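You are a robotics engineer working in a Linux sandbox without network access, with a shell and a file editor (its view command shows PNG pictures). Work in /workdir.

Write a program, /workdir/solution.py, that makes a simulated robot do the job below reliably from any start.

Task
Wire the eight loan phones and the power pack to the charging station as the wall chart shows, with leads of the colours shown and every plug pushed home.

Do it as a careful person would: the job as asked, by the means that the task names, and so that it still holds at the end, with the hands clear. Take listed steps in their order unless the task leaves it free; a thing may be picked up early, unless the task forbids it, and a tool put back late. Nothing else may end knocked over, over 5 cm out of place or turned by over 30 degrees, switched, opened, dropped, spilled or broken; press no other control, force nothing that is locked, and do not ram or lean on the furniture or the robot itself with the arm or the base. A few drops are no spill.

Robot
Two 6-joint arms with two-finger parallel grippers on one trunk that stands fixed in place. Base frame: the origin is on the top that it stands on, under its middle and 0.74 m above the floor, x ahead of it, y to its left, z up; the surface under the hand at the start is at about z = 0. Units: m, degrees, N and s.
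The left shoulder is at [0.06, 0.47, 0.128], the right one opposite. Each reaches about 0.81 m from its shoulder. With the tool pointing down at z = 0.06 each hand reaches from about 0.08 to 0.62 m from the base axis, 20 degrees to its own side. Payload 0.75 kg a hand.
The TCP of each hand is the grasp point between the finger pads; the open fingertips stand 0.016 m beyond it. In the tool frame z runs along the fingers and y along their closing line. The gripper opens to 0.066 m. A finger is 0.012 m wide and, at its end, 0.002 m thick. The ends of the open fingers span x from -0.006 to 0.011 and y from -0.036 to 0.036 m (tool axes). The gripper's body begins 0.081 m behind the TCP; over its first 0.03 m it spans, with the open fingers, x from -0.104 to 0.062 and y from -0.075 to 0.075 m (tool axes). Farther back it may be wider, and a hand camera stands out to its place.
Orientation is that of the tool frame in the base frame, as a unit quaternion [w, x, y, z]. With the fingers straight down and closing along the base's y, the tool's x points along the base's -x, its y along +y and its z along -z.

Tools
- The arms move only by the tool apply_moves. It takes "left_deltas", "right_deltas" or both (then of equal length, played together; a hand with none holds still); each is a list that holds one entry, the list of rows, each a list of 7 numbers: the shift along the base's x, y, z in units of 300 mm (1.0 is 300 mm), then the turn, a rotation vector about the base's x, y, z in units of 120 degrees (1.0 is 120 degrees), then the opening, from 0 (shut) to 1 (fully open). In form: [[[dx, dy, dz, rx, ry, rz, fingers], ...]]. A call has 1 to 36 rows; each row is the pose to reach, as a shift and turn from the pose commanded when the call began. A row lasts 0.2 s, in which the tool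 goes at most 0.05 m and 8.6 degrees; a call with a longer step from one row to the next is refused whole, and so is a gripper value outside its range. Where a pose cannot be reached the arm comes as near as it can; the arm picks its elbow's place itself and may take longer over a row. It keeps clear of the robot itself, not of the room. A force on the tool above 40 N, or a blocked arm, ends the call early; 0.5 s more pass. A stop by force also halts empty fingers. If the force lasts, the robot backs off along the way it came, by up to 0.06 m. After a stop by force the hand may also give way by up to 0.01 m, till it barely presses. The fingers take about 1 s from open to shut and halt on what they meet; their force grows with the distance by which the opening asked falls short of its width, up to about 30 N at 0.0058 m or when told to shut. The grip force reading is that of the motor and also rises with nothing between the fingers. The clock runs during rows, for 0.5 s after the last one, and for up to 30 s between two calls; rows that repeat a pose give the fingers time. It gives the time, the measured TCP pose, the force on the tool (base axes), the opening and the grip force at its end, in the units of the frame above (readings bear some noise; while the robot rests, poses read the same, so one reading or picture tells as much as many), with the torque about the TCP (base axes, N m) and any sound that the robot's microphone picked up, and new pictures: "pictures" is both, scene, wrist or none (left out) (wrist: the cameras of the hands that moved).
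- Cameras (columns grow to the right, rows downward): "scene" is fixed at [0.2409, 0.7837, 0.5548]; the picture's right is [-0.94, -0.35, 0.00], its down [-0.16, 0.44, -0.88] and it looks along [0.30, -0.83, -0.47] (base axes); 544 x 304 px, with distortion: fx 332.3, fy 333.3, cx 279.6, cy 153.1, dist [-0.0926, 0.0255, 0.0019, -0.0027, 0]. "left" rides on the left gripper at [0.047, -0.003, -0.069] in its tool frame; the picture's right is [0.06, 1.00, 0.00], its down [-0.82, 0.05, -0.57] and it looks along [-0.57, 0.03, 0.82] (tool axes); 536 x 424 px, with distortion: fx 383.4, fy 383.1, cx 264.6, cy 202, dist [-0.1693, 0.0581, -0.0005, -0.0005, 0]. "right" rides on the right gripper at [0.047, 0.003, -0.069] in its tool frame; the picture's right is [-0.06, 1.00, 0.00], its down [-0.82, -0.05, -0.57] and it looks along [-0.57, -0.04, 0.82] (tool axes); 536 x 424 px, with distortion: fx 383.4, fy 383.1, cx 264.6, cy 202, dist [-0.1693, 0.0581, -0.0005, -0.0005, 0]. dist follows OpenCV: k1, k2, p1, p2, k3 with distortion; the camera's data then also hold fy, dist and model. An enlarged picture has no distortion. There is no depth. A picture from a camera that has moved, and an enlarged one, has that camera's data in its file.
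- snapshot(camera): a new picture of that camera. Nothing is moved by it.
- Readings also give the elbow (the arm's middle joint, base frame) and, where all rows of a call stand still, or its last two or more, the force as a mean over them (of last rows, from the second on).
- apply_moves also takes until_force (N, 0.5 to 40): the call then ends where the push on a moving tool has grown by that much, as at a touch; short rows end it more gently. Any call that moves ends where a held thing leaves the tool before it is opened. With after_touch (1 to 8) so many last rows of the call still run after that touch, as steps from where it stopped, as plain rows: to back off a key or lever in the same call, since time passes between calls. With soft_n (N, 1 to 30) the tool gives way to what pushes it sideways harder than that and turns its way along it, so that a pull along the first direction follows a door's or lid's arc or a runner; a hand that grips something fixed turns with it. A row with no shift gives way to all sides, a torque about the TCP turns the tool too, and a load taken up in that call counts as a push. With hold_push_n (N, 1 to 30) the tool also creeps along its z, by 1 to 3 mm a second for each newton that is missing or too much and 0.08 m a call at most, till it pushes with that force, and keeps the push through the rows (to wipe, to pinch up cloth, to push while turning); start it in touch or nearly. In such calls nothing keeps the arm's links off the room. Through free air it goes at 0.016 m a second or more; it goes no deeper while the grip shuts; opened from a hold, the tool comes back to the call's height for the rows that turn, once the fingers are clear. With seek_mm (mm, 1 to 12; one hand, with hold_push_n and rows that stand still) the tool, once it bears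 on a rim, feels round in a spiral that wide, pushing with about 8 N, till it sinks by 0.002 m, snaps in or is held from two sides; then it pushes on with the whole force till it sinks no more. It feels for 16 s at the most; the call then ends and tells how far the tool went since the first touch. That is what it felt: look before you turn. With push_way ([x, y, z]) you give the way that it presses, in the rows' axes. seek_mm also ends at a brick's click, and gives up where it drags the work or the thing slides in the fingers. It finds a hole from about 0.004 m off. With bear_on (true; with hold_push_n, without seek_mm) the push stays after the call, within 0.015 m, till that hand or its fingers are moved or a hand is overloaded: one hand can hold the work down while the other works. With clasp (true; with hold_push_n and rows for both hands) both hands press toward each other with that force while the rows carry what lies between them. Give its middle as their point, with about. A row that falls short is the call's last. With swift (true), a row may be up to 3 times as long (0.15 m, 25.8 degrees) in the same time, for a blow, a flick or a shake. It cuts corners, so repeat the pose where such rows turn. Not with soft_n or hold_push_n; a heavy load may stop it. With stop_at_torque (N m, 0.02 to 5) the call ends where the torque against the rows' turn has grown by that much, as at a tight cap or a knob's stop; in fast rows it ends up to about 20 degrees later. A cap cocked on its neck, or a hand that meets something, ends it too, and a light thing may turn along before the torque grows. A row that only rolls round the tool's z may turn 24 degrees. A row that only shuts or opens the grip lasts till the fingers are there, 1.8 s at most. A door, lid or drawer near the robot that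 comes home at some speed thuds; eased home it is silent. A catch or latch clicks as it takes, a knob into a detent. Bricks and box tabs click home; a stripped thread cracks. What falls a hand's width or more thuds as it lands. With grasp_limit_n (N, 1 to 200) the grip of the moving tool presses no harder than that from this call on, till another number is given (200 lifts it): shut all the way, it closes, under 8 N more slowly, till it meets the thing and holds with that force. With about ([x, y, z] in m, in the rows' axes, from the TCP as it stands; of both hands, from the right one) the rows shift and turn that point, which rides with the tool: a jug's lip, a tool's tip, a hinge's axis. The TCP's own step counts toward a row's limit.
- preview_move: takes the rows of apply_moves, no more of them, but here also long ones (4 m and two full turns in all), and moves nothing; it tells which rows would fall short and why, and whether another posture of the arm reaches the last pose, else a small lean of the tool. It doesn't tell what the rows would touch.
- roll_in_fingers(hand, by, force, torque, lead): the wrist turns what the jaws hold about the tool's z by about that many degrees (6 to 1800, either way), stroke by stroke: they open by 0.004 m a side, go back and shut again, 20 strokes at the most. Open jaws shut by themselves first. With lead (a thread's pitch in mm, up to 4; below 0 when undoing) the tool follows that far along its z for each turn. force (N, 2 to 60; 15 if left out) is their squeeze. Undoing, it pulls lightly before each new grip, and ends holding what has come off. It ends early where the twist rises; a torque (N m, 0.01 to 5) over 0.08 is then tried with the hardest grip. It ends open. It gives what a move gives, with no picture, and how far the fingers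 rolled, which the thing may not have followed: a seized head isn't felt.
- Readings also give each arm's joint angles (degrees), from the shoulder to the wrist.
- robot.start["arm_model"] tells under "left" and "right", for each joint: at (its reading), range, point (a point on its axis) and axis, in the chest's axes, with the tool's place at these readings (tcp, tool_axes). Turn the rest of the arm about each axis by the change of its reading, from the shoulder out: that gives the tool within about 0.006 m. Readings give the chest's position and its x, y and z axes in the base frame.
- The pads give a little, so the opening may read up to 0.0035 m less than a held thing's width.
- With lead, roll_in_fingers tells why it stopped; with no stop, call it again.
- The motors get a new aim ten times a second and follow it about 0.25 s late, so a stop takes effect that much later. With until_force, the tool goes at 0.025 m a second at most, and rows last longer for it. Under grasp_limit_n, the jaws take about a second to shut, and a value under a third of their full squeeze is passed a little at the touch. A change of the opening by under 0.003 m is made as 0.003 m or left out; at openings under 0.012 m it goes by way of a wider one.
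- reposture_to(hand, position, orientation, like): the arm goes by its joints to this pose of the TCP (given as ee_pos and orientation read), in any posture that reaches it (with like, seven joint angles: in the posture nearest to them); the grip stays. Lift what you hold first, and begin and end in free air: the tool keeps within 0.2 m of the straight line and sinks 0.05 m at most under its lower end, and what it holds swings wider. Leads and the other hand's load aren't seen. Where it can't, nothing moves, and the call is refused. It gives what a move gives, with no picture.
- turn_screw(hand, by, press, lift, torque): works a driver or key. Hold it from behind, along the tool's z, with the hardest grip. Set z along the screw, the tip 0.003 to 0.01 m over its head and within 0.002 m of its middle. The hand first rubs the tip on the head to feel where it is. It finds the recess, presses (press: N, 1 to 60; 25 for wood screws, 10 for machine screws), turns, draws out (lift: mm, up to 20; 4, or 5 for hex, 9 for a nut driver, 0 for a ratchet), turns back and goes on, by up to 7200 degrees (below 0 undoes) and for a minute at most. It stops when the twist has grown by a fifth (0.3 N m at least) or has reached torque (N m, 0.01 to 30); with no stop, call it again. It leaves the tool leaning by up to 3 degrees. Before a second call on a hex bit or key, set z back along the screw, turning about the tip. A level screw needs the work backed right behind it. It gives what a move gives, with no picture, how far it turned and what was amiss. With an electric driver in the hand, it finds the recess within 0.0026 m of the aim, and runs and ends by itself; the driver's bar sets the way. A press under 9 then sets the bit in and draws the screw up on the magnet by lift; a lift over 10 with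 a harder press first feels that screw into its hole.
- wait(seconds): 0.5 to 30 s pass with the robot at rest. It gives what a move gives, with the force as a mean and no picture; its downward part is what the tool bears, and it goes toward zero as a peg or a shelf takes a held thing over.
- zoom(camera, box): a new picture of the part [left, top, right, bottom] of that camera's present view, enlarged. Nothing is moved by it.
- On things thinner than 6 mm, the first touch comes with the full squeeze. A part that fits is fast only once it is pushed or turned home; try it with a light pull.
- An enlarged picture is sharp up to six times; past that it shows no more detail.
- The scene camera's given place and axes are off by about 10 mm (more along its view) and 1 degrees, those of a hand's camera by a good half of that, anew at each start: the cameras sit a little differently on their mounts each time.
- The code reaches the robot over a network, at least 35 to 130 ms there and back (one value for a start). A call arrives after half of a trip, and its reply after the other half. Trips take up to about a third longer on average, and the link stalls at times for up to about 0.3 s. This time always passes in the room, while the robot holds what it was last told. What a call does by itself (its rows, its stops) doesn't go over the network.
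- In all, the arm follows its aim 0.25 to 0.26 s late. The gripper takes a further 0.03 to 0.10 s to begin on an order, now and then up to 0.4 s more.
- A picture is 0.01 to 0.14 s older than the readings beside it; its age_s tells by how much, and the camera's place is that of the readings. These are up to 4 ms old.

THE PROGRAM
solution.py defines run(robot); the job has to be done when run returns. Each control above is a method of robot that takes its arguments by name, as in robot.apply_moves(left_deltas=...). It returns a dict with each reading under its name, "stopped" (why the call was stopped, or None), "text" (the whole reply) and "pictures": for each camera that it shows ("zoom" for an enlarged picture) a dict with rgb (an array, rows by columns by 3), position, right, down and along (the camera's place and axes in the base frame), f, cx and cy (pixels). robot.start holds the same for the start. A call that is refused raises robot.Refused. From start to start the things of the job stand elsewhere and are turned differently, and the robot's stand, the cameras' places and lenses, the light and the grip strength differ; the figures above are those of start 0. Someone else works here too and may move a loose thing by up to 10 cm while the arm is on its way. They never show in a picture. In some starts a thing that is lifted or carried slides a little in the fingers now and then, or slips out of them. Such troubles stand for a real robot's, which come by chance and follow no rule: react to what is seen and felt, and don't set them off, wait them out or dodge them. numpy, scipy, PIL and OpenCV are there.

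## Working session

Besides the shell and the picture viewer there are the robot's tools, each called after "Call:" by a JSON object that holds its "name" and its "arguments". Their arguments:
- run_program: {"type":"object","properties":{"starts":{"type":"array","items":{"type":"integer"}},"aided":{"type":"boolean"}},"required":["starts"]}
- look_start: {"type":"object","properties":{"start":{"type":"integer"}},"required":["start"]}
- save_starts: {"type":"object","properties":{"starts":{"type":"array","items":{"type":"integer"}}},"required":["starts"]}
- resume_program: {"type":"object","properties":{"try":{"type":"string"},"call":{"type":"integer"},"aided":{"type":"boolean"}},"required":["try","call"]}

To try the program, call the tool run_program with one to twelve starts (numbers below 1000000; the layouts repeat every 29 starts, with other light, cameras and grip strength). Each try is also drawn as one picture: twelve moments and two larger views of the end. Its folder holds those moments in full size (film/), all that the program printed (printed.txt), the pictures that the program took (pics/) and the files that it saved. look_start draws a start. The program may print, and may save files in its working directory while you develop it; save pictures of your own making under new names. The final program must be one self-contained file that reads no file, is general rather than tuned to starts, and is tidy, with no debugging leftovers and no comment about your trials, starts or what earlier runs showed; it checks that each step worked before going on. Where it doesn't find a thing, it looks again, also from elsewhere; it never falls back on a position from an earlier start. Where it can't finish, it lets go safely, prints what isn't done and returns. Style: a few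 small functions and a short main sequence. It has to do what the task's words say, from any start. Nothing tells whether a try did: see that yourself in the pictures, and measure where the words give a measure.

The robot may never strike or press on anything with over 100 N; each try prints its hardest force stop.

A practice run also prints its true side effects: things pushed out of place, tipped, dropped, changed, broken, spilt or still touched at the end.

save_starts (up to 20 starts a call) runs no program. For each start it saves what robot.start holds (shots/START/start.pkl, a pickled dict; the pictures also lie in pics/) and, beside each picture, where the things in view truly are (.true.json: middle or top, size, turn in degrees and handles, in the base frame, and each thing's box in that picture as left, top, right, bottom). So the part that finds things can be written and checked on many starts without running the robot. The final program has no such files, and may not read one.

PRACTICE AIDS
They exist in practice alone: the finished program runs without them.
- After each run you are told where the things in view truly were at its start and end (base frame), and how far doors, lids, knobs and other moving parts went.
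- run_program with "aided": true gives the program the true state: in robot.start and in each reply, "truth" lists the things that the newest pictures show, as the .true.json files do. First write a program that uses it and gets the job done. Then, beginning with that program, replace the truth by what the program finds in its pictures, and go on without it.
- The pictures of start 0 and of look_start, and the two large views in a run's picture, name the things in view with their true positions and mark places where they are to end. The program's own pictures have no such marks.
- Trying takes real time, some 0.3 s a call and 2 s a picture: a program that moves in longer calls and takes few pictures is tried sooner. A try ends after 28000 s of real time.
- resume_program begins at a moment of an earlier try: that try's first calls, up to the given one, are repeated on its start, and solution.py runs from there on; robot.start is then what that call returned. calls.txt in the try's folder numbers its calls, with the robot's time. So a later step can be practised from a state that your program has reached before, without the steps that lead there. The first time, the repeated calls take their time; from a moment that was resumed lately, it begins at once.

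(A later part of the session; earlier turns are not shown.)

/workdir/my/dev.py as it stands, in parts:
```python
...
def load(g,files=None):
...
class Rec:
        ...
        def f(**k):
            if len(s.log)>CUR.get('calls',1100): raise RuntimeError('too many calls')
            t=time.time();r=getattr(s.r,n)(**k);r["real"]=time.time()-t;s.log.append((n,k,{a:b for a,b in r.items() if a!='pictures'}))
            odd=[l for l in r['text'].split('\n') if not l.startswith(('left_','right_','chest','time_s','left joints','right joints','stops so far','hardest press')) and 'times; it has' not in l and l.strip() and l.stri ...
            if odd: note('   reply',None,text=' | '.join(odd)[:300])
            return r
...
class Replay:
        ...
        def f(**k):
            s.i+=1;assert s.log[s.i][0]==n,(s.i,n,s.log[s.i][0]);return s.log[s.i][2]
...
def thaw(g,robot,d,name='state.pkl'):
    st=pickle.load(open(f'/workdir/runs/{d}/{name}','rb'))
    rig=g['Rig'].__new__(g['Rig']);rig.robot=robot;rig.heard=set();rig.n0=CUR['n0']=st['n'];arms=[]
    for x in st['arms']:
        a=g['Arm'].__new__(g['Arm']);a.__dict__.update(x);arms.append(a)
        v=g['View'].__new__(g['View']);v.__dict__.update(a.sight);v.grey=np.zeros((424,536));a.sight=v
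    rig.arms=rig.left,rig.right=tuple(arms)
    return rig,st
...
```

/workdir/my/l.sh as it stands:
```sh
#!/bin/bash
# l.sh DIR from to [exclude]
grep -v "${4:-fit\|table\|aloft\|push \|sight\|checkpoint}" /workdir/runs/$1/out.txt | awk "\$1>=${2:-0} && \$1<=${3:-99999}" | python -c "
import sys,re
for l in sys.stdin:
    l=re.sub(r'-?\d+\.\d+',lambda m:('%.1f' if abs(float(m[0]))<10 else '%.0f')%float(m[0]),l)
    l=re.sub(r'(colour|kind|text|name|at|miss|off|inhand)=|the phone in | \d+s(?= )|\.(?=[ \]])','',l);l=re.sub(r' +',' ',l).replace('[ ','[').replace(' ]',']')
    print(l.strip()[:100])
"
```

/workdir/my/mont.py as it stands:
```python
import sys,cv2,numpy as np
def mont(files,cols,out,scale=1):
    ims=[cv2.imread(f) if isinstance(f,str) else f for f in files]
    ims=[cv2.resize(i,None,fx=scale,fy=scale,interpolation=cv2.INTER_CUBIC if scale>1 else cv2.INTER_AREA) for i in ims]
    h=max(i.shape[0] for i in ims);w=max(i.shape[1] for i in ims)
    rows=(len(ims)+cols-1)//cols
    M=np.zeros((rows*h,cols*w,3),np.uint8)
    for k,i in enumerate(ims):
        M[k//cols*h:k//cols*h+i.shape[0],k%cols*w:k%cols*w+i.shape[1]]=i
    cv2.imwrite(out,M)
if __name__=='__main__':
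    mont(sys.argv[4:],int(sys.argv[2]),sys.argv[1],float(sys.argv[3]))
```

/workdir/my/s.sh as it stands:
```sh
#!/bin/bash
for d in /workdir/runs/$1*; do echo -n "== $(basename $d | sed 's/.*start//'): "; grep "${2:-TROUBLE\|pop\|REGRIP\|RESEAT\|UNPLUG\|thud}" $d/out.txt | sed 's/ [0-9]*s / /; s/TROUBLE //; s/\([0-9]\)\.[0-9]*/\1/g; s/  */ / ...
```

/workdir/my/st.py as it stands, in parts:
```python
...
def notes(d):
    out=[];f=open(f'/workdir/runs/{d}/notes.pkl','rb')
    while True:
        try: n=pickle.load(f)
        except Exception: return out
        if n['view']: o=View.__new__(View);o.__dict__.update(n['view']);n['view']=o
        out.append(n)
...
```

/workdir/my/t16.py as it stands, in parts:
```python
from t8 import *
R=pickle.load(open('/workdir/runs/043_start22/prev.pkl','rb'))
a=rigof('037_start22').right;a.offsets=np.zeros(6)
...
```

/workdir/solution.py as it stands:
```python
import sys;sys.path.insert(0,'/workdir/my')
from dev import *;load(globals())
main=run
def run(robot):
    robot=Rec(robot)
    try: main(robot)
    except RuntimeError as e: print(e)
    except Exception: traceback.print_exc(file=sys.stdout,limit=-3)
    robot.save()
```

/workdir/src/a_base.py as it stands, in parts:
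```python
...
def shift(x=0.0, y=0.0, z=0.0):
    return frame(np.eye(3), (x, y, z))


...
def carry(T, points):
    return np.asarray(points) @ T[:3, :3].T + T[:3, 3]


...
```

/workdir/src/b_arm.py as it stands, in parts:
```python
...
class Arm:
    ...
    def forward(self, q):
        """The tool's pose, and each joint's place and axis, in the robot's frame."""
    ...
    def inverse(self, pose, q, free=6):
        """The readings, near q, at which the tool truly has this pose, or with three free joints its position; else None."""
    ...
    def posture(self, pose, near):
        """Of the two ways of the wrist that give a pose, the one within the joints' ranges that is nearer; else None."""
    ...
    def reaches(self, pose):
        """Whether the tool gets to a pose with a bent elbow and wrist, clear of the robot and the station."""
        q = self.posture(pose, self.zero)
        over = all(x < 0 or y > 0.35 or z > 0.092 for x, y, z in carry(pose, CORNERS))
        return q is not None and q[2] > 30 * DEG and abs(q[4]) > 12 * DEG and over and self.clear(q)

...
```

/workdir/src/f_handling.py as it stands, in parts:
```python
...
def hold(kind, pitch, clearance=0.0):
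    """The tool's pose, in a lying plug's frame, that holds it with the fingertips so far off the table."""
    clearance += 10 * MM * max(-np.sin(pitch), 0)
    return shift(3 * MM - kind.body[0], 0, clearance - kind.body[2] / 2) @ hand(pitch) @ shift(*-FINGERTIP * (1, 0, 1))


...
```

```bash
cd /workdir/my; rm -rf src_v7; cp -r ../src src_v7; bash s.sh 045 "TROUBLE\|pop\|REGRIP\|RESEAT\|UNPLUG\|thud\|TOW"; grep -c leant ../runs/045*/out.txt | tr '\n' ' '
```

```text
== 0: 
== 1: 207 shifted;
== 11: 73 thud;296 REGRIP;
== 14: 327 REGRIP;
== 22: 71 REGRIP;88 REGRIP;159 REGRIP;407 REGRIP;455 a plug is out of both arms' reach;475 a plug is out of both arms' reach;495 a plug is out of both arms' reach;515 a plug is out of both arms' reach;535 a plug is out of both arms' reach;555 a plug is out of both arms' reach;579 REGRIP;652 a plug is out of both arms' reach;677 a plug is out of both arms' reach;729 cut;734 cut;739 cut;744 cut;
== 23: 
== 25: 
== 26: 142 REGRIP;159 REGRIP;406 REGRIP;423 REGRIP;460 REGRIP;570 a plug is out of both arms' reach;593 a plug is out of both arms' reach;615 a plug is out of both arms' reach;639 TOW rest=0 at=[-113 -335 0 0 0 -42];649 a plug is out of both arms' reach;671 a plug is out of both arms' reach;693 a plug is out of both arms' reach;717 TOW rest=0 at=[-124 -305 0 0 0 -53];720 the fingers missed the cable;745 TOW rest=0 at=[-125 -305 0 0 0 -53];757 UNPLUG DC IN;763 pop;847 a plug is out of both arms' reach;873 relay;
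== 3: 
== 7: 105 REGRIP;122 REGRIP;139 REGRIP;277 shifted;
== 8: 172 shifted;202 REGRIP;437 REGRIP;536 a place is out of both cameras' sight;557 a plug is out of both arms' reach;
== 9: 219 shifted;408 REGRIP;
../runs/045_start0/out.txt:0 ../runs/045_start1/out.txt:0 ../runs/045_start11/out.txt:0 ../runs/045_start14/out.txt:0 ../runs/045_start22/out.txt:0 ../runs/045_start23/out.txt:0 ../runs/045_start25/out.txt:0 ../runs/045_start26/out.txt:0 ../runs/045_start3/out.txt:0 ../runs/045_start7/out.txt:0 ../runs/045_start8/out.txt:0 ../runs/045_start9/out.txt:0 
```

```bash
cd /workdir/my; bash l.sh 045_start22 425 460 | cut -c1-170; echo; bash l.sh 045_start26 520 572 | cut -c1-170; echo; bash l.sh 045_start8 505 600 "peck\|push\|sight\|fit\|first\|down" | cut -c1-170; cat g.py
```

```text
426 top tangled=False side=-1 z=355
432 peck aside=(0, 0) aim=[-0.7 -0.3] [3.3 -0.9 0.1] force=[-5.8 -2 0.6]
433 reply heard: snap
433 SEATED port 7
439 landed [10.0 -26 3.6 0 0 -30] crowding=6.1
441 lies [-63 -241 3.1 0.4 1.2 -32] pitch=22 arm=right crowding=6.1
442 first [0.5 -1.2 -0.1 -0.2 -0.1 -0.2] force=[-1.3 2.4 11]
442 down [0.5 -1.2 -0.1 -0.2 -0.1 -0.2]
443 grasp width=11 [4.2 0 0.8] lean=23
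447 peck aside=(0, 0) aim=[-0.2 -0.3] [1.8 0.7 0.0] force=[-11 -7.3 -1.1]
449 reply heard: snap
449 SEATED bay 8
455 TROUBLE a plug is out of both arms' reach

523 peck aside=(0, 0) aim=[-0.7 -0.4] [4.4 -0.1 -0.4] force=[-7.1 -4.6 0.2]
525 reply heard: snap
525 SEATED port 8
531 landed [5.3 -25 3.6 0 0 -36] crowding=6.1
533 lies [-64 -308 2.3 0.1 1.2 -33] pitch=22 arm=right crowding=6.1
534 first [-0.2 -0.1 -0.1 -0.1 -0.0 0.2] force=[0.2 2.8 6.3]
534 down [-0.2 -0.1 -0.1 -0.1 -0.0 0.2]
535 grasp width=12 [2.8 0 1.6] lean=23
539 peck aside=(0, 0) aim=[-0.6 -0.2] [3.2 -0.1 0.9] force=[-12 -13 -2.1]
541 reply heard: snap
541 SEATED bay 6
549 lies [-180 -262 4.1 1.4 11 -29] pitch=22 arm=right crowding=4.6
550 first [-0.9 0.2 1.7 -0.1 -0.3 0.1] force=[-0.8 2.3 7.2]
550 down [-0.9 0.2 1.7 -0.1 -0.3 0.1]
551 grasp width=9.2 [2.5 0 0.8] lean=25
554 top tangled=True side=-1 z=471
560 peck aside=(0, 0) aim=[-0.6 -0.7] [2.9 -0.2 0.3] force=[-11 -7.2 0.4]
562 reply heard: snap
562 SEATED DC IN
568 landed [22 -52 5.0 0 0 -42] crowding=0.0
570 pack [11 -372 28 0 0 -14]
570 TROUBLE a plug is out of both arms' reach

506 grasp width=15 [2.8 0 -1.7] lean=25
508 top tangled=False side=-1 z=355
509 aloft tilt=0.0 yaw=0.0
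515 reply heard: snap
515 SEATED port 8
521 table
521 landed [5.3 -25 3.6 0 0 -36] crowding=2.2
523 lies [-68 -306 3.2 0.3 1.4 -34] pitch=22 arm=right crowding=2.2
525 grasp width=11 [1.9 0 0.9] lean=24
530 reply heard: snap
530 SEATED bay 6
533 checkpoint link=DC IN call=533
536 table
540 checkpoint link=DC IN call=540
542 table
544 table
546 table
550 table
552 table
554 table
557 table
557 TROUBLE a plug is out of both arms' reach
561 checkpoint link=DC IN call=561
563 table
565 table
567 table
570 table
572 table
574 table
577 table
579 lies [-181 -287 5.2 0.4 8.5 -11] pitch=22 arm=right crowding=8.9
581 grasp width=9.2 [4.0 0 -1.5] lean=25
583 top tangled=False side=-1 z=355
584 aloft tilt=0.0 yaw=0.0
590 reply heard: snap
590 SEATED DC IN
596 table
596 landed [22 -54 5.0 0 0 -42] crowding=1.3
598 pack [-26 -361 28 0 0 0.8]
600 lies [-79 -369 4.9 -1.0 -1.6 -39] pitch=22 arm=right crowding=1.3
from st import *
def g(r,what,*ns): 
    N=[n for n in notes(r) if n['what']==what and any(a<=n['n']<=b for a,b in [x if isinstance(x,tuple) else (x,x) for x in ns])]
    if what=='fit': N=[max([m for m in N if m['n']==k],key=lambda m:m['share']) for k in sorted({n['n'] for n in N})]
    return N
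if __name__=='__main__':
    N=eval(sys.argv[1]);show([pic(n) for n in N],int(sys.argv[2]),float(sys.argv[3]))
```

```bash
cd /workdir/my; python g.py "g('045_start22','table',(450,456))+g('045_start26','table',(543,548),568)+g('045_start8','table',536,557,577)" 4 0.75; sed -n 170,242p ../src/c_station.py
```

```text
        miss = lambda x: np.concatenate([view.project((chart @ twist(x) @ at_bay(bay, 0, 0, 0))[:3, 3]) - pixel for view, bay, pixel in seen])
        chart = chart @ twist(solve(miss, np.zeros(6), [0.05, 0.05, 0.02, 0.003, 0.003, 0.1], [30, 10, 5, 2, 2])[0])
    return chart


def hues(views, poses):
    """The colour at each pose, from the view that has it nearest to its middle."""
    colours = []
    for pose in poses:
        view = min(views, key=lambda view: abs(view.project(pose[:3, 3]) - view.centre)[0])
        colours.append(np.log(np.median(view.flat(view.rgb, pose, (0.03, 0.01), MM), axis=(0, 1)) + 20))
    return np.array(colours) - np.mean(colours, axis=0)


def trace_chart(views, chart):
    """For each port: the bay of the phone that the chart joins to it, the line's colour and how much of the line shows."""
    colours, along = ("red", "white"), np.linspace(0.05, 0.95, 40)
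    shown = np.zeros((2, 8, 8, len(along)))
    for view in views:
        band = view.flat(view.rgb, chart @ shift(z=0.096) @ UPRIGHT, (0.641, 0.081), MM)
        board = cv2.erode(cv2.medianBlur(band[..., 0].astype("B"), 15), np.ones((21, 21))) > 0.4 * band[..., 0].max()
        shares = {colour: cv2.dilate(share * board, np.ones((5, 7))) for colour, share in colour_shares(band, 0.25).items()}
        for k, port, box in np.ndindex(2, 8, 8):
            line = np.c_[322 + 67.5 * (box - 4 + (port - box) * along), 40 + 71 * (along - 0.5)]
            shown[k, port, box] = np.maximum(shown[k, port, box], sample(shares[colours[k]], line[None])[0])
    shown = shown.mean(3)
    boxes = hues(views, [chart @ at_bay(bay, 0, 0, 168) @ UPRIGHT for bay in BAYS])
    phones = hues(views, [at_bay(bay, 130, 0, 75) @ LYING for bay in BAYS])
    bays = linear_sum_assignment(norm(boxes[:, None] - phones, axis=2))[1] + 1
    return [(int(bays[box]), colours[shown[:, port, box].argmax()], shown[:, port, box].max())
            for port, box in zip(*linear_sum_assignment(-shown.max(0)))]


def read_chart(rig):
    for aside, z in ((0, 0.19), (-0.03, 0.2), (0.03, 0.18)):
        rig.move({arm: [shift(-0.08, y + aside, z) @ hand(45 * DEG)] for arm, y in zip(rig.arms, (0.15, -0.12))})
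        views = [rig.look(arm) for arm in rig.arms]
        if (chart := find_chart(views)) is not None:
            lines = trace_chart(views, chart)
            note("chart", None, text=str([(a, b, round(c, 2).item()) for a, b, c in lines]))
            if min(shown for _, _, shown in lines) > 0.55:
                return [(port, bay, colour) for port, (bay, colour, _) in zip(BAYS, lines)]
    raise Trouble("the wall chart could not be read")


def sight_pack(view):
    """The pose of the pack's socket, found by the yellow lettering above it; None if it does not show."""
    u, v = grid((0.32, 0.24), MM / 2)
    r, g, b = np.moveaxis(view.flat(view.rgb, shift(0, -0.415, 0.047), (0.32, 0.24), MM / 2), -1, 0)
    yellow = (g > 1.5 * b + 10) & (r > 1.5 * b + 10)
    words, count = ndimage.label(cv2.dilate(yellow.astype("B"), np.ones((21, 21))))
    for word in range(1, count + 1):
        points = np.c_[u[yellow & (words == word)], v[yellow & (words == word)] - 0.415]
        if len(points) > 100:
            spread, axes = np.linalg.eigh(np.cov(points.T))
            facing = turn(z=np.arctan(axes[1, 0] / axes[0, 0]))
            point, score = spot(view, shift(*points.mean(0), 0.028) @ facing @ UPRIGHT, RING, 6 * MM)
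            if 0.012 < spread[1] ** 0.5 < 0.017 and score > 0.5:
                return shift(*view.at_height(point, 0.028)) @ facing
    return None


def find_pack(rig):
    arm = rig.right
    rig.make_room(arm)
    arm.opening = OPEN
    for x, y in ((-0.07, -0.365), (-0.12, -0.43), (-0.02, -0.41), (-0.15, -0.35)):
        rig.move({arm: [arm.raised(), shift(x, y, 0.15) @ hand(10 * DEG)]})
        socket = sight_pack(view := rig.look(arm))
        note("pack", view, at=None if socket is None else gap(np.eye(4), socket) / U)
        if socket is not None:
            return socket
    raise Trouble("the power pack was not found")
```

View /workdir/my/m.png

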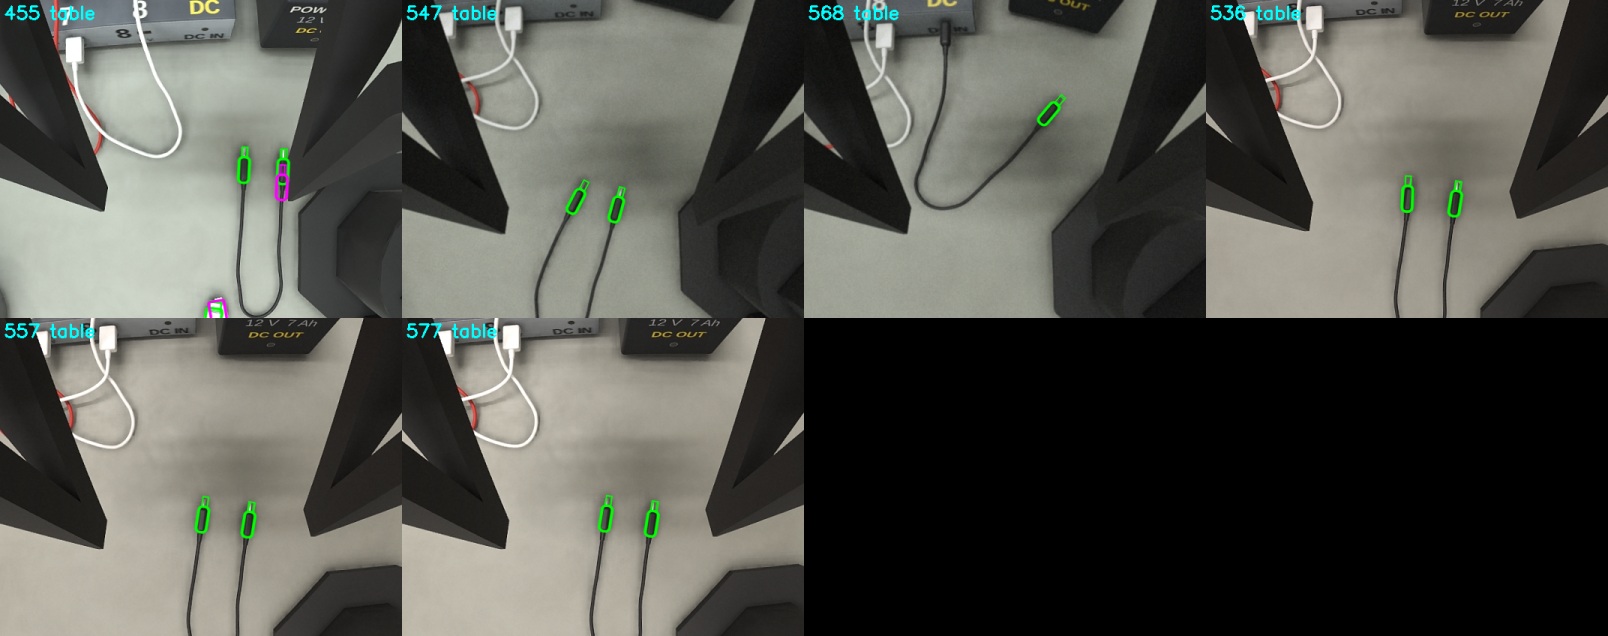

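```bash
cd /workdir/my; cat > t20.py <<'E'
import sys,os
from dev import *;load(globals())
from st import notes
def state(d,n):
    c=max(x for x in [int(f[5:-4]) for f in os.listdir('/workdir/runs/'+d) if f.startswith('state')] if x<=n)
    return thaw(globals(),None,d,f'state{c}.pkl')
def why(arm,pose):
    q=arm.posture(pose,arm.zero)
    if q is None:
        q=arm.inverse(pose,arm.zero); return 'noIK' if q is None else 'limits '+str(np.round(np.angle(np.exp(1j*q))/DEG))
    T,points,_=arm.forward(q+arm.offsets)
    parts = carry(T, [(0, 0, 0), (0, -0.04, -0.05), (0, 0.04, -0.05), (0.075, 0, -0.093), CORNERS[1]])
    foot = norm(parts - (*points[0, :2], 0.026), axis=1)-(0.141, 0.159, 0.159, 0.116, 0.136)
    over = all(x < 0 or y > 0.35 or z > 0.092 for x, y, z in carry(pose, CORNERS))
    return f'{arm.reaches(pose)} q={np.round(q/DEG)} foot={np.round(foot/MM)} over={over} tcp={np.round(T[:3,3]/MM)}'
if __name__=='__main__':
  for d,n in ('045_start22',455),('045_start26',568),('045_start8',557):
    rig,st=state(d,n);arm=rig.right
    print(d,np.round(arm.limits/DEG).tolist(),arm.shoulder)
    N=[x for x in notes(d) if x['what']=='table' and x['n']==n][0]
    for c,k,p,dd in N['_plugs']:
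        if c=='black':
            print(' plug',gap(np.eye(4),p)/U,dd)
            for pitch in 22,36,0,-23:
                print('   ',pitch,why(arm,p@shift(-0.005)@hold(BARREL,pitch*DEG)),'|',why(arm,p@shift(-0.03,0,0.04)@hold(BARREL,pitch*DEG)))
E
python t20.py
```

```text
045_start22 [[-175.0, 175.0], [-104.0, 70.0], [2.0, 178.0], [-175.0, 175.0], [-105.0, 126.0], [-175.0, 175.0]] [-0.23 -0.45  0.13]
 plug [-127.27 -335.34    5.05    0.      0.     -6.  ] 0
    22 False q=[ 89. -27. 164. -26.  48. 114.] foot=[ -2. -57.  14.  21.  72.] over=True tcp=[ 136. -354.   17.] | False q=[100. -36. 159. -20.  64. 116.] foot=[ -9. -44.  22.  48.  82.] over=True tcp=[ 111. -352.   57.]
    36 False q=[109. -17. 164. -37.  56. 143.] foot=[ -4. -65.   9.  20.  60.] over=True tcp=[ 131. -354.   17.] | False q=[118. -25. 158. -28.  71. 139.] foot=[-10. -50.  18.  42.  76.] over=True tcp=[ 107. -352.   57.]
    0 False q=[ 54. -25. 159.   4.  45.  58.] foot=[  1. -43.  23.  31.  89.] over=True tcp=[ 142. -355.   15.] | False q=[ 63. -37. 156.   4.  60.  67.] foot=[ -7. -36.  27.  59.  87.] over=True tcp=[ 117. -353.   55.]
    -23 False q=[ 33.  -9. 151.  20.  58.  25.] foot=[  4. -28.  33.  50. 103.] over=True tcp=[ 147. -355.   14.] | False q=[ 38. -21. 151.  20.  69.  33.] foot=[ -5. -27.  33.  73.  90.] over=True tcp=[ 123. -353.   54.]
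 plug [-123.27 -295.34    5.05    0.      0.     -6.  ] 0
    22 False q=[ 88. -18. 157. -28.  46. 115.] foot=[ 34. -23.  52.  58.  98.] over=True tcp=[ 139. -314.   17.] | False q=[ 97. -26. 153. -22.  59. 115.] foot=[ 29. -13.  59.  80. 106.] over=True tcp=[ 114. -312.   57.]
    36 False q=[104.  -9. 157. -40.  54. 141.] foot=[ 33. -29.  48.  57.  87.] over=True tcp=[ 135. -314.   17.] | False q=[111. -17. 152. -32.  67. 136.] foot=[ 28. -17.  56.  75. 102.] over=True tcp=[ 110. -312.   57.]
    0 False q=[ 61. -17. 153.   4.  43.  64.] foot=[ 37. -12.  59.  66. 113.] over=True tcp=[ 145. -315.   15.] | False q=[ 68. -27. 151.   4.  56.  72.] foot=[ 30.  -6.  63.  89. 111.] over=True tcp=[ 121. -313.   55.]
    -23 True q=[ 41.  -5. 146.  23.  57.  31.] foot=[ 39.   0.  68.  81. 126.] over=True tcp=[ 151. -315.   14.] | True q=[ 46. -15. 146.  23.  66.  39.] foot=[ 32.   1.  68. 101. 114.] over=True tcp=[ 126. -313.   54.]
 plug [-263.34   60.73    5.05    0.      0.     96.  ] 1
    22 False q=[ 94.  22. 105.   6.  31.  -6.] foot=[343. 311. 308. 267. 424.] over=True tcp=[22. 12. 18.] | False q=[ 94.  14. 109.   6.  35.  -6.] foot=[319. 291. 288. 250. 409.] over=True tcp=[ 25. -13.  58.]
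    36 False q=[ 94.  18. 117.  18.   9. -18.] foot=[339. 296. 292. 249. 393.] over=True tcp=[22.  8. 18.] | False q=[ 93.   9. 121.  13.  14. -13.] foot=[315. 276. 272. 229. 380.] over=True tcp=[ 25. -17.  58.]
    0 False q=[94. 34. 81.  3. 65. -4.] foot=[349. 336. 333. 307. 462.] over=True tcp=[21. 19. 16.] | False q=[94. 26. 86.  3. 67. -4.] foot=[325. 316. 313. 293. 444.] over=True tcp=[24. -6. 56.]
    -23 False q=[ 95.  54.  47.   3. 102.  -3.] foot=[355. 360. 357. 358. 487.] over=True tcp=[20. 24. 16.] | False q=[ 95.  44.  57.   2. 101.  -3.] foot=[330. 340. 337. 345. 465.] over=True tcp=[23. -1. 56.]
 plug [-143.27 -333.34    5.05    0.      0.     -6.  ] 2
    22 False q=[ 96. -27. 164. -25.  50. 120.] foot=[ -9. -63.  10.  27.  62.] over=True tcp=[ 120. -352.   17.] | False q=[107. -34. 158. -19.  66. 122.] foot=[-12. -46.  21.  56.  74.] over=True tcp=[  95. -350.   57.]
    36 False q=[115. -15. 163. -33.  58. 146.] foot=[-10. -69.   7.  27.  52.] over=True tcp=[ 115. -352.   17.] | False q=[123. -23. 157. -26.  72. 143.] foot=[-13. -49.  19.  51.  72.] over=True tcp=[  91. -350.   57.]
    0 False q=[ 60. -27. 161.   4.  46.  64.] foot=[ -6. -52.  17.  33.  77.] over=True tcp=[ 126. -353.   15.] | False q=[ 70. -38. 157.   4.  60.  74.] foot=[-12. -41.  24.  63.  77.] over=True tcp=[ 101. -351.   55.]
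    -23 False q=[ 36. -12. 153.  21.  57.  28.] foot=[ -4. -39.  25.  47.  90.] over=True tcp=[ 131. -353.   14.] | False q=[ 42. -24. 153.  21.  68.  36.] foot=[-10. -35.  28.  73.  77.] over=True tcp=[ 107. -351.   54.]
045_start26 [[-175.0, 175.0], [-104.0, 70.0], [2.0, 178.0], [-175.0, 175.0], [-105.0, 126.0], [-175.0, 175.0]] [-0.25 -0.46  0.13]
 plug [-293.21   37.69    5.05    0.      0.    114.  ] 1
    22 False q=[ 90.  22. 104.  16.  33. -34.] foot=[338. 319. 292. 269. 416.] over=True tcp=[30.  8. 18.] | False q=[ 89.  14. 108.  15.  37. -34.] foot=[315. 302. 273. 255. 402.] over=True tcp=[ 40. -15.  58.]
    36 False q=[ 87.  19. 116.  53.  18. -72.] foot=[334. 305. 277. 253. 387.] over=True tcp=[31.  4. 18.] | False q=[ 85.  11. 119.  44.  23. -64.] foot=[311. 288. 258. 236. 375.] over=True tcp=[ 41. -19.  58.]
    0 False q=[ 94.  33.  82.   0.  63. -19.] foot=[344. 342. 316. 307. 452.] over=True tcp=[27. 14. 16.] | False q=[ 93.  26.  87.   0.  66. -20.] foot=[321. 324. 297. 295. 435.] over=True tcp=[37. -9. 56.]
    -23 False q=[ 97.  51.  52.  -6.  98. -16.] foot=[349. 365. 339. 355. 476.] over=True tcp=[25. 19. 15.] | False q=[ 96.  43.  60.  -7.  98. -16.] foot=[326. 346. 320. 343. 455.] over=True tcp=[35. -4. 55.]
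 plug [ -78.49 -368.56    5.05    0.      0.    -42.  ] 0
    22 False q=[ 59. -12. 153. -29.  47. 124.] foot=[ 44. -11.  67.  85.  98.] over=True tcp=[ 210. -361.   17.] | True q=[ 66. -19. 148. -24.  60. 123.] foot=[ 44.   3.  76. 108. 110.] over=True tcp=[ 191. -344.   58.]
    36 False q=[ 72.  -4. 151. -39.  56. 145.] foot=[ 44. -13.  65.  86.  92.] over=True tcp=[ 207. -358.   18.] | True q=[ 78. -11. 146. -33.  68. 140.] foot=[ 44.   2.  76. 105. 109.] over=True tcp=[ 188. -341.   58.]
    0 False q=[ 34. -15. 151.   0.  42.  77.] foot=[ 46.  -6.  70.  87. 108.] over=True tcp=[ 214. -365.   15.] | True q=[ 42. -23. 148.   0.  54.  85.] foot=[ 44.   5.  77. 111. 109.] over=True tcp=[ 196. -348.   55.]
    -23 False q=[ 13.  -5. 146.  23.  54.  40.] foot=[ 47.   2.  75.  94. 117.] over=False tcp=[ 218. -369.   15.] | True q=[ 18. -15. 145.  22.  62.  49.] foot=[ 44.   7.  79. 116. 108.] over=True tcp=[ 200. -352.   55.]
045_start8 [[-175.0, 175.0], [-104.0, 70.0], [2.0, 178.0], [-175.0, 175.0], [-105.0, 126.0], [-175.0, 175.0]] [-0.35 -0.45  0.13]
 plug [-383.48   59.34    5.05    0.      0.    -12.  ] 1
    22 False q=[104.  47.  58. -18.  82. 119.] foot=[381. 333. 408. 450. 381.] over=True tcp=[ 1. 49. 18.] | False q=[106.  48.  49. -18.  91. 119.] foot=[391. 348. 421. 467. 395.] over=True tcp=[-24.  54.  58.]
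    36 False q=[108.  55.  49. -29.  93. 122.] foot=[383. 339. 413. 455. 391.] over=True tcp=[-4. 50. 18.] | False q=[110.  57.  36. -29. 103. 119.] foot=[392. 353. 426. 471. 408.] over=True tcp=[-28.  55.  58.]
    0 False q=[ 96.  40.  70.   2.  68. 107.] foot=[380. 325. 401. 438. 368.] over=True tcp=[ 7. 48. 16.] | False q=[ 98.  39.  64.   2.  75. 110.] foot=[388. 338. 413. 456. 378.] over=True tcp=[-17.  53.  56.]
    -23 False q=[87. 38. 78. 27. 62. 87.] foot=[378. 317. 394. 423. 362.] over=True tcp=[12. 47. 15.] | False q=[89. 35. 74. 26. 66. 92.] foot=[386. 329. 405. 441. 367.] over=True tcp=[-12.  52.  55.]
 plug [-187.48 -334.66    5.05    0.      0.    -12.  ] 0
    22 False q=[ 64. -18. 158. -33.  38. 103.] foot=[ 48.  -8.  58.  44. 121.] over=True tcp=[ 200. -343.   17.] | False q=[ 74. -28. 154. -25.  53. 101.] foot=[ 37.  -7.  59.  61. 124.] over=True tcp=[ 176. -338.   57.]
    36 False q=[ 82. -12. 160. -50.  46. 135.] foot=[ 46. -19.  51.  38. 104.] over=True tcp=[ 196. -342.   17.] | False q=[ 91. -23. 156. -39.  60. 128.] foot=[ 35. -16.  53.  52. 113.] over=True tcp=[ 172. -337.   57.]
    0 True q=[ 40. -14. 150.   2.  41.  52.] foot=[ 52.   9.  70.  62. 142.] over=True tcp=[ 206. -344.   14.] | True q=[ 47. -24. 149.   2.  53.  58.] foot=[ 40.   7.  69.  80. 136.] over=True tcp=[ 182. -339.   55.]
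    -23 True q=[ 25.   0. 140.  17.  58.  27.] foot=[ 56.  26.  83.  89. 158.] over=True tcp=[ 211. -345.   14.] | True q=[ 29. -10. 141.  18.  66.  32.] foot=[ 43.  20.  79. 103. 144.] over=True tcp=[ 187. -340.   54.]
 plug [-179.48 -288.66    5.05    0.      0.    -12.  ] 0
    22 True q=[ 68.  -9. 149. -33.  39. 106.] foot=[ 87.  28.  99.  89. 150.] over=True tcp=[ 208. -297.   17.] | True q=[ 75. -18. 147. -26.  51. 104.] foot=[ 78.  30. 101. 103. 153.] over=True tcp=[ 183. -292.   57.]
    36 True q=[ 82.  -4. 151. -50.  46. 134.] foot=[ 85.  20.  94.  84. 135.] over=True tcp=[ 203. -296.   17.] | True q=[ 89. -13. 148. -40.  58. 127.] foot=[ 76.  23.  96.  95. 144.] over=True tcp=[ 179. -291.   57.]
    0 True q=[ 48.  -7. 143.   2.  42.  59.] foot=[ 90.  42. 110. 103. 169.] over=True tcp=[ 214. -298.   15.] | True q=[ 54. -15. 142.   2.  52.  65.] foot=[ 80.  41. 109. 118. 164.] over=True tcp=[ 190. -293.   55.]
    -23 True q=[ 33.   4. 134.  20.  58.  33.] foot=[ 93.  56. 121. 125. 184.] over=True tcp=[ 219. -299.   14.] | True q=[ 37.  -5. 135.  20.  65.  39.] foot=[ 82.  51. 117. 137. 170.] over=True tcp=[ 195. -294.   54.]
```

```bash
cd /workdir/my; ls -t | head -20; grep -l preview_move *.py ../runs/04*/*.py 2>/dev/null; bash l.sh 045_start22 570 600 "table" | cut -c1-200;  bash l.sh 045_start22 720 735 "table" | cut -c1-330
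```

```text
t20.py
m.png
src_v7
x.sh
__pycache__
mk.sh
dev.py
t17.py
src_v6
t16.py
t13.py
v.py
initial.pkl
t15.py
t14.py
lint.py
t12.py
t11.py
t1.py
e2.py
../runs/043_start22/solution.py
577 fit white wide share=0.9
577 fit white narrow share=0.6
577 lies [-275 -255 8.9 -9.4 1.6 -13] pitch=22 arm=right crowding=112
578 first [-0.5 -0.8 0.3 -0.0 -0.1 0.0] force=[-2.3 1.7 6.8]
578 down [-0.5 -0.8 0.3 -0.0 -0.1 0.0]
579 grasp width=4.1 [-14 0 -0.7] lean=23
579 REGRIP
579 PARK white wide [-180 -180 4.4 0 0 4.6] cost=222 awkward=0
581 top tangled=False side=-1 z=355
582 aloft tilt=0.0 yaw=0.0
590 checkpoint link=port 8 call=590
594 fit white wide share=0.9
594 fit white narrow share=0.6
594 lies [-182 -182 4.0 0.7 11 -7.0] pitch=22 arm=right crowding=25
595 first [-0.8 -1.2 -0.6 0 -0.1 0.3] force=[-2 1.7 7.1]
595 down [-0.8 -1.2 -0.6 0 -0.1 0.3]
596 grasp width=15 [3.0 0 -1.4] lean=25
598 top tangled=False side=-1 z=355
599 aloft tilt=0.0 yaw=0.0
729 reply left hand out of reach, approached as far as the arm can: row 9 (row 9: joint 2 at its end
729 TROUBLE a move was cut short
734 reply left hand out of reach, approached as far as the arm can: row 1 (row 1: joint 2 at its end
734 TROUBLE a move was cut short
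```

```bash
cd /workdir/my; cat ../runs/043_start22/solution.py | head -50; ls ../runs/043_start22 | head; grep -n "^72[0-9]\|^73[0-4]" ../runs/045_start22/out.txt | cut -c1-400; grep -c . ../runs/045_start22/calls.txt; grep "checkpoint" ../runs/045_start22/out.txt | tail -12 | tr '\n' ';'
```

```text
import sys;sys.path.insert(0,'/workdir/my')
from dev import *;load(globals())
def run(robot):
    rig=Rig(robot);arm=rig.right;R=[];rng=np.random.default_rng(0)
    rig.move({arm:[shift(.27,-.28,.12)@hand(0)],rig.left:[shift(.3,.4,.24)@hand(0)]})
    t=time.time()
    while len(R)<1500 and time.time()-t<500:
        r,b=rng.uniform(.08,.27),rng.uniform(10,130)*DEG
        T=shift(.06+r*np.cos(b),-.47+r*np.sin(b),rng.choice([.016,.016,.05,.11,.2,.26]))@turn(z=rng.uniform(-60,60)*DEG)@hand(rng.uniform(-36,36)*DEG)
        q=arm.posture(T,arm.zero)
        if q is None: continue
        x=robot.preview_move(right_deltas=arm.rows([q+arm.sag(q)]))
        R.append((T,q,x['text']))
    pickle.dump(R,open('prev.pkl','wb'));print(len(R))
calls.txt
film
film.png
pics
prev.pkl
printed.txt
solution.py
478:720 1351s table
479:722 1353s table
480:728 1369s table
481:729 1372s    reply text=left hand out of reach, approached as far as the arm can: row 9 (row 9: joint 2 at its end (1 is at the shoulder); short by 0.002 m and 4.0 degrees)
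482:729 1372s TROUBLE text=a move was cut short
483:734 1376s    reply text=left hand out of reach, approached as far as the arm can: row 1 (row 1: joint 2 at its end (1 is at the shoulder); short by 0.006 m and 2.0 degrees)
484:734 1376s TROUBLE text=a move was cut short
744
418 893s checkpoint link=port 7 call=418;452 962s checkpoint link=port 8 call=452;459 971s checkpoint link=port 8 call=459;479 996s checkpoint link=port 8 call=479;499 1022s checkpoint link=port 8 call=499;519 1048s checkpoint link=port 8 call=519;539 1073s checkpoint link=port 8 call=539;559 1098s checkpoint link=port 8 call=559;590 1156s checkpoint link=port 8 call=590;625 1227s checkpoint link=DC IN call=625;656 1265s checkpoint link=DC IN call=656;681 1299s checkpoint link=DC IN call=681;
```

```bash
cd /workdir/my; cat > t21.py <<'E'
from dev import *;load(globals())
import re,collections
R=pickle.load(open('/workdir/runs/043_start22/prev.pkl','rb'));print(len(R))
C=collections.Counter(re.sub(r'[-\d.]+','#',x[2])[:330] for x in R)
for k,v in C.most_common(8): print(v,repr(k))
rows=[]
for T,q,t in R:
    parts = carry(T, [(0, 0, 0), (0, -0.04, -0.05), (0, 0.04, -0.05), (0.075, 0, -0.093), CORNERS[1]])
    foot = norm(parts - (.06,-.47, 0.026), axis=1)-(0.141, 0.159, 0.159, 0.116, 0.136)
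    rows.append((foot.min()/MM,foot.argmin(),'short' in t and 'No row' not in t,t))
for lo in range(-40,20,4):
    S=[r for r in rows if lo<=r[0]<lo+4]
    print(lo,len(S),sum(r[2] for r in S))
print([r[3] for r in rows if -20<r[0]<-12][:3])
E
python t21.py
```

```text
1410
1035 'every row is in reach'
249 "right hand would fall short: row # (row #: the arm would meet the robot's body; short by # m and # degrees; no clear posture reaches the last pose from here)"
105 "right hand would fall short: row # (row #: the arm would meet the robot's body; short by # m and # degrees; no clear posture reaches the last pose from here; it does with the tool turned by [#, #, #] degrees about the base axes)"
17 "right hand would fall short: row # (row #: the arm would meet the robot's body; short by # m and # degrees; another posture of the arm reaches the last pose)"
3 "right hand would fall short: row # (row #: the arm can't take that pose from this posture; short by # m and # degrees; another posture of the arm reaches the last pose)"
1 'right hand would fall short: row # (row #: joint # at its end (# is at the shoulder); short by # m and # degrees; another posture of the arm reaches the last pose)'
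-40 10 10
-36 16 16
-32 18 18
-28 18 18
-24 31 29
-20 32 29
-16 31 22
-12 20 15
-8 23 7
-4 25 4
0 22 4
4 32 4
8 27 1
12 21 1
16 20 1
["right hand would fall short: row 1 (row 1: the arm would meet the robot's body; short by 0.042 m and 3.0 degrees; no clear posture reaches the last pose from here)", "right hand would fall short: row 1 (row 1: the arm would meet the robot's body; short by 0.015 m and 3.0 degrees; no clear posture reaches the last pose from here)", "right hand would fall short: row 1 (row 1: the arm would meet the robot's body; short by 0.046 m and 3.0 degrees; no clear posture reaches the last pose from here; it does with the tool turned by [-14.0, 4.0, 3.0] degrees about the base axes)"]
```

```bash
cd /workdir/my; for x in "7 98 160" "26 135 180" "26 398 480" "22 64 108"; do set -- $x; echo "== $1"; bash l.sh 045_start$1 $2 $3 "table\|fit\|first\|down\|peck\|push\|sight\|reply\|check\|top" | cut -c1-110; done; grep -h -B0 -A8 "SEATED name=DC IN" ../runs/04[5]*/out.txt ../runs/037*/out.txt | grep landed | cut -c1-100
```

```text
== 7
103 lies [-144 306 5.3 0.3 0.0 18] pitch=-34 arm=left crowding=10
105 grasp width=15 [2.3 0 6.1] lean=-34
105 REGRIP
105 PARK white wide [-180 270 4.4 0 0 4.6] cost=129 awkward=2
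108 aloft tilt=10 yaw=-0.0
120 lies [-182 270 5.9 -0.1 -10 -4.4] pitch=-23 arm=left crowding=2.8
122 grasp width=15 [3.0 0 7.8] lean=-33
122 REGRIP
122 PARK white wide [-90 345 4.4 0 0 4.6] cost=197 awkward=2
125 aloft tilt=20 yaw=-0.0
137 lies [-91 345 4.7 0.1 1.7 4.0] pitch=11 arm=left crowding=16
139 grasp width=15 [3.1 0 -0.0] lean=13
139 REGRIP
139 PARK white wide [-90 255 4.4 0 0 4.6] cost=195 awkward=0
140 aloft tilt=20 yaw=-18
142 aloft tilt=0.0 yaw=-0.0
154 lies [-90 257 4.3 0.5 6.3 -9.3] pitch=22 arm=left crowding=26
156 grasp width=15 [3.5 0 -0.5] lean=25
159 aloft tilt=0.0 yaw=-0.0
== 26
140 lies [-280 287 3.0 0.7 12 -7.2] pitch=-11 arm=left crowding=15
142 grasp width=15 [2.4 0 0.8] lean=-8.2
142 REGRIP
142 PARK white wide [-90 345 4.4 0 0 4.6] cost=762 awkward=1
145 aloft tilt=0.0 yaw=-0.0
157 lies [-92 345 4.0 0.9 12 -9.6] pitch=11 arm=left crowding=12
159 grasp width=15 [2.9 0 -1.6] lean=14
159 REGRIP
159 PARK white wide [-90 330 4.4 0 0 4.6] cost=980 awkward=0
162 aloft tilt=0.0 yaw=-0.0
174 lies [-92 332 3.7 0.7 12 -7.7] pitch=22 arm=left crowding=15
176 grasp width=15 [3.4 0 -1.5] lean=25
179 aloft tilt=0.0 yaw=-0.0
== 26
404 lies [-178 -121 2.7 0.8 8.8 -9.2] pitch=11 arm=right crowding=1.5
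406 grasp width=15 [2.9 0 -0.6] lean=14
406 REGRIP
406 PARK white wide [-180 -90 4.4 0 0 4.6] cost=1345 awkward=2
409 aloft tilt=0.0 yaw=0.0
421 lies [-180 -94 3.1 0.8 9.8 -11] pitch=0.0 arm=right crowding=6.0
423 grasp width=15 [2.8 0 -0.6] lean=3.0
423 REGRIP
423 PARK white wide [-180 -135 4.4 0 0 4.6] cost=1362 awkward=1
426 aloft tilt=0.0 yaw=0.0
441 lies [-80 -319 3.6 -1.2 -2.6 -67] pitch=22 arm=right crowding=1.1
443 grasp width=9.2 [3.0 0 3.1] lean=19
443 PARK black barrel [-180 -255 5.0 0 0 4.6] cost=1995 awkward=0
446 aloft tilt=0.0 yaw=0.0
458 lies [-180 -139 3.4 1.3 10 -14] pitch=11 arm=right crowding=16
460 grasp width=15 [3.7 0 -1.2] lean=14
460 REGRIP
460 PARK white wide [-90 -315 4.4 0 0 4.6] cost=775 awkward=0
463 aloft tilt=0.0 yaw=0.0
477 lies [-278 -209 3.2 -0.1 12 1.0] pitch=22 arm=right crowding=9.2
479 grasp width=15 [3.5 0 -0.5] lean=25
480 aloft tilt=10 yaw=33
== 22
69 lies [-48 356 4.5 0.0 1.1 8.0] pitch=0.0 arm=left crowding=1.5
71 grasp width=15 [1.8 0 0.1] lean=1.2
71 REGRIP
71 PARK white wide [-90 315 4.4 0 0 4.6] cost=1022 awkward=2
74 aloft tilt=0.0 yaw=-0.0
86 lies [-89 316 4.2 0.7 8.7 -7.7] pitch=11 arm=left crowding=17
88 grasp width=15 [2.6 0 -0.8] lean=14
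88 REGRIP
88 PARK white wide [-90 225 4.4 0 0 4.6] cost=1114 awkward=0
91 aloft tilt=0.0 yaw=-0.0
103 lies [-90 226 4.3 0.6 9.1 -7.3] pitch=22 arm=left crowding=7.0
105 grasp width=15 [3.6 0 -0.9] lean=25
106 aloft tilt=10 yaw=-29
108 aloft tilt=0.0 yaw=-0.0
444 904s landed off=[ 15.51 -53.56   5.05   0.     0.   -42.  ] crowding=3.200000047683716
485 970s landed off=[ 22.36 -54.52   5.05   0.     0.   -36.  ] crowding=0.3400000035762787
515 1088s landed off=[ 26.36 -52.52   5.05   0.     0.   -36.  ] crowding=3.619999885559082
491 981s landed off=[ 15.51 -53.56   5.05   0.     0.   -42.  ] crowding=1.7000000476837158
482 949s landed off=[ 21.51 -51.56   5.05   0.     0.   -42.  ] crowding=1.1299999952316284
482 1014s landed off=[ 24.36 -50.52   5.05   0.     0.   -36.  ] crowding=0.7400000095367432
568 1151s landed off=[ 21.51 -51.56   5.05   0.     0.   -42.  ] crowding=0.029999999329447746
845 1511s landed off=[ 24.36 -46.52   5.05   0.     0.   -36.  ] crowding=0.33000001311302185
445 910s landed off=[ 10.56 -56.51   5.05   0.     0.   -48.  ] crowding=9.329999923706055
551 1096s landed off=[ 11.51 -55.56   5.05   0.     0.   -42.  ] crowding=2.9000000953674316
596 1163s landed off=[ 21.51 -53.56   5.05   0.     0.   -42.  ] crowding=1.2699999809265137
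528 1065s landed off=[ 19.51 -53.56   5.05   0.     0.   -42.  ] crowding=0.30000001192092896
889 1439s landed off=[-20.79 -66.69   5.05   0.     0.   -66.  ] crowding=25.459999084472656
478 872s landed off=[ 24.36 -48.52   5.05   0.     0.   -36.  ] crowding=2.7300000190734863
453 854s landed off=[ 12.56 -56.51   5.05   0.     0.   -48.  ] crowding=9.859999656677246
455 844s landed off=[ 13.51 -55.56   5.05   0.     0.   -42.  ] crowding=2.869999885559082
481 911s landed off=[ -0.48 -61.36   5.05   0.     0.   -54.  ] crowding=2.5199999809265137
566 1001s landed off=[ 19.51 -51.56   5.05   0.     0.   -42.  ] crowding=4.570000171661377
493 906s landed off=[ 10.56 -56.51   5.05   0.     0.   -48.  ] crowding=6.809999942779541
```

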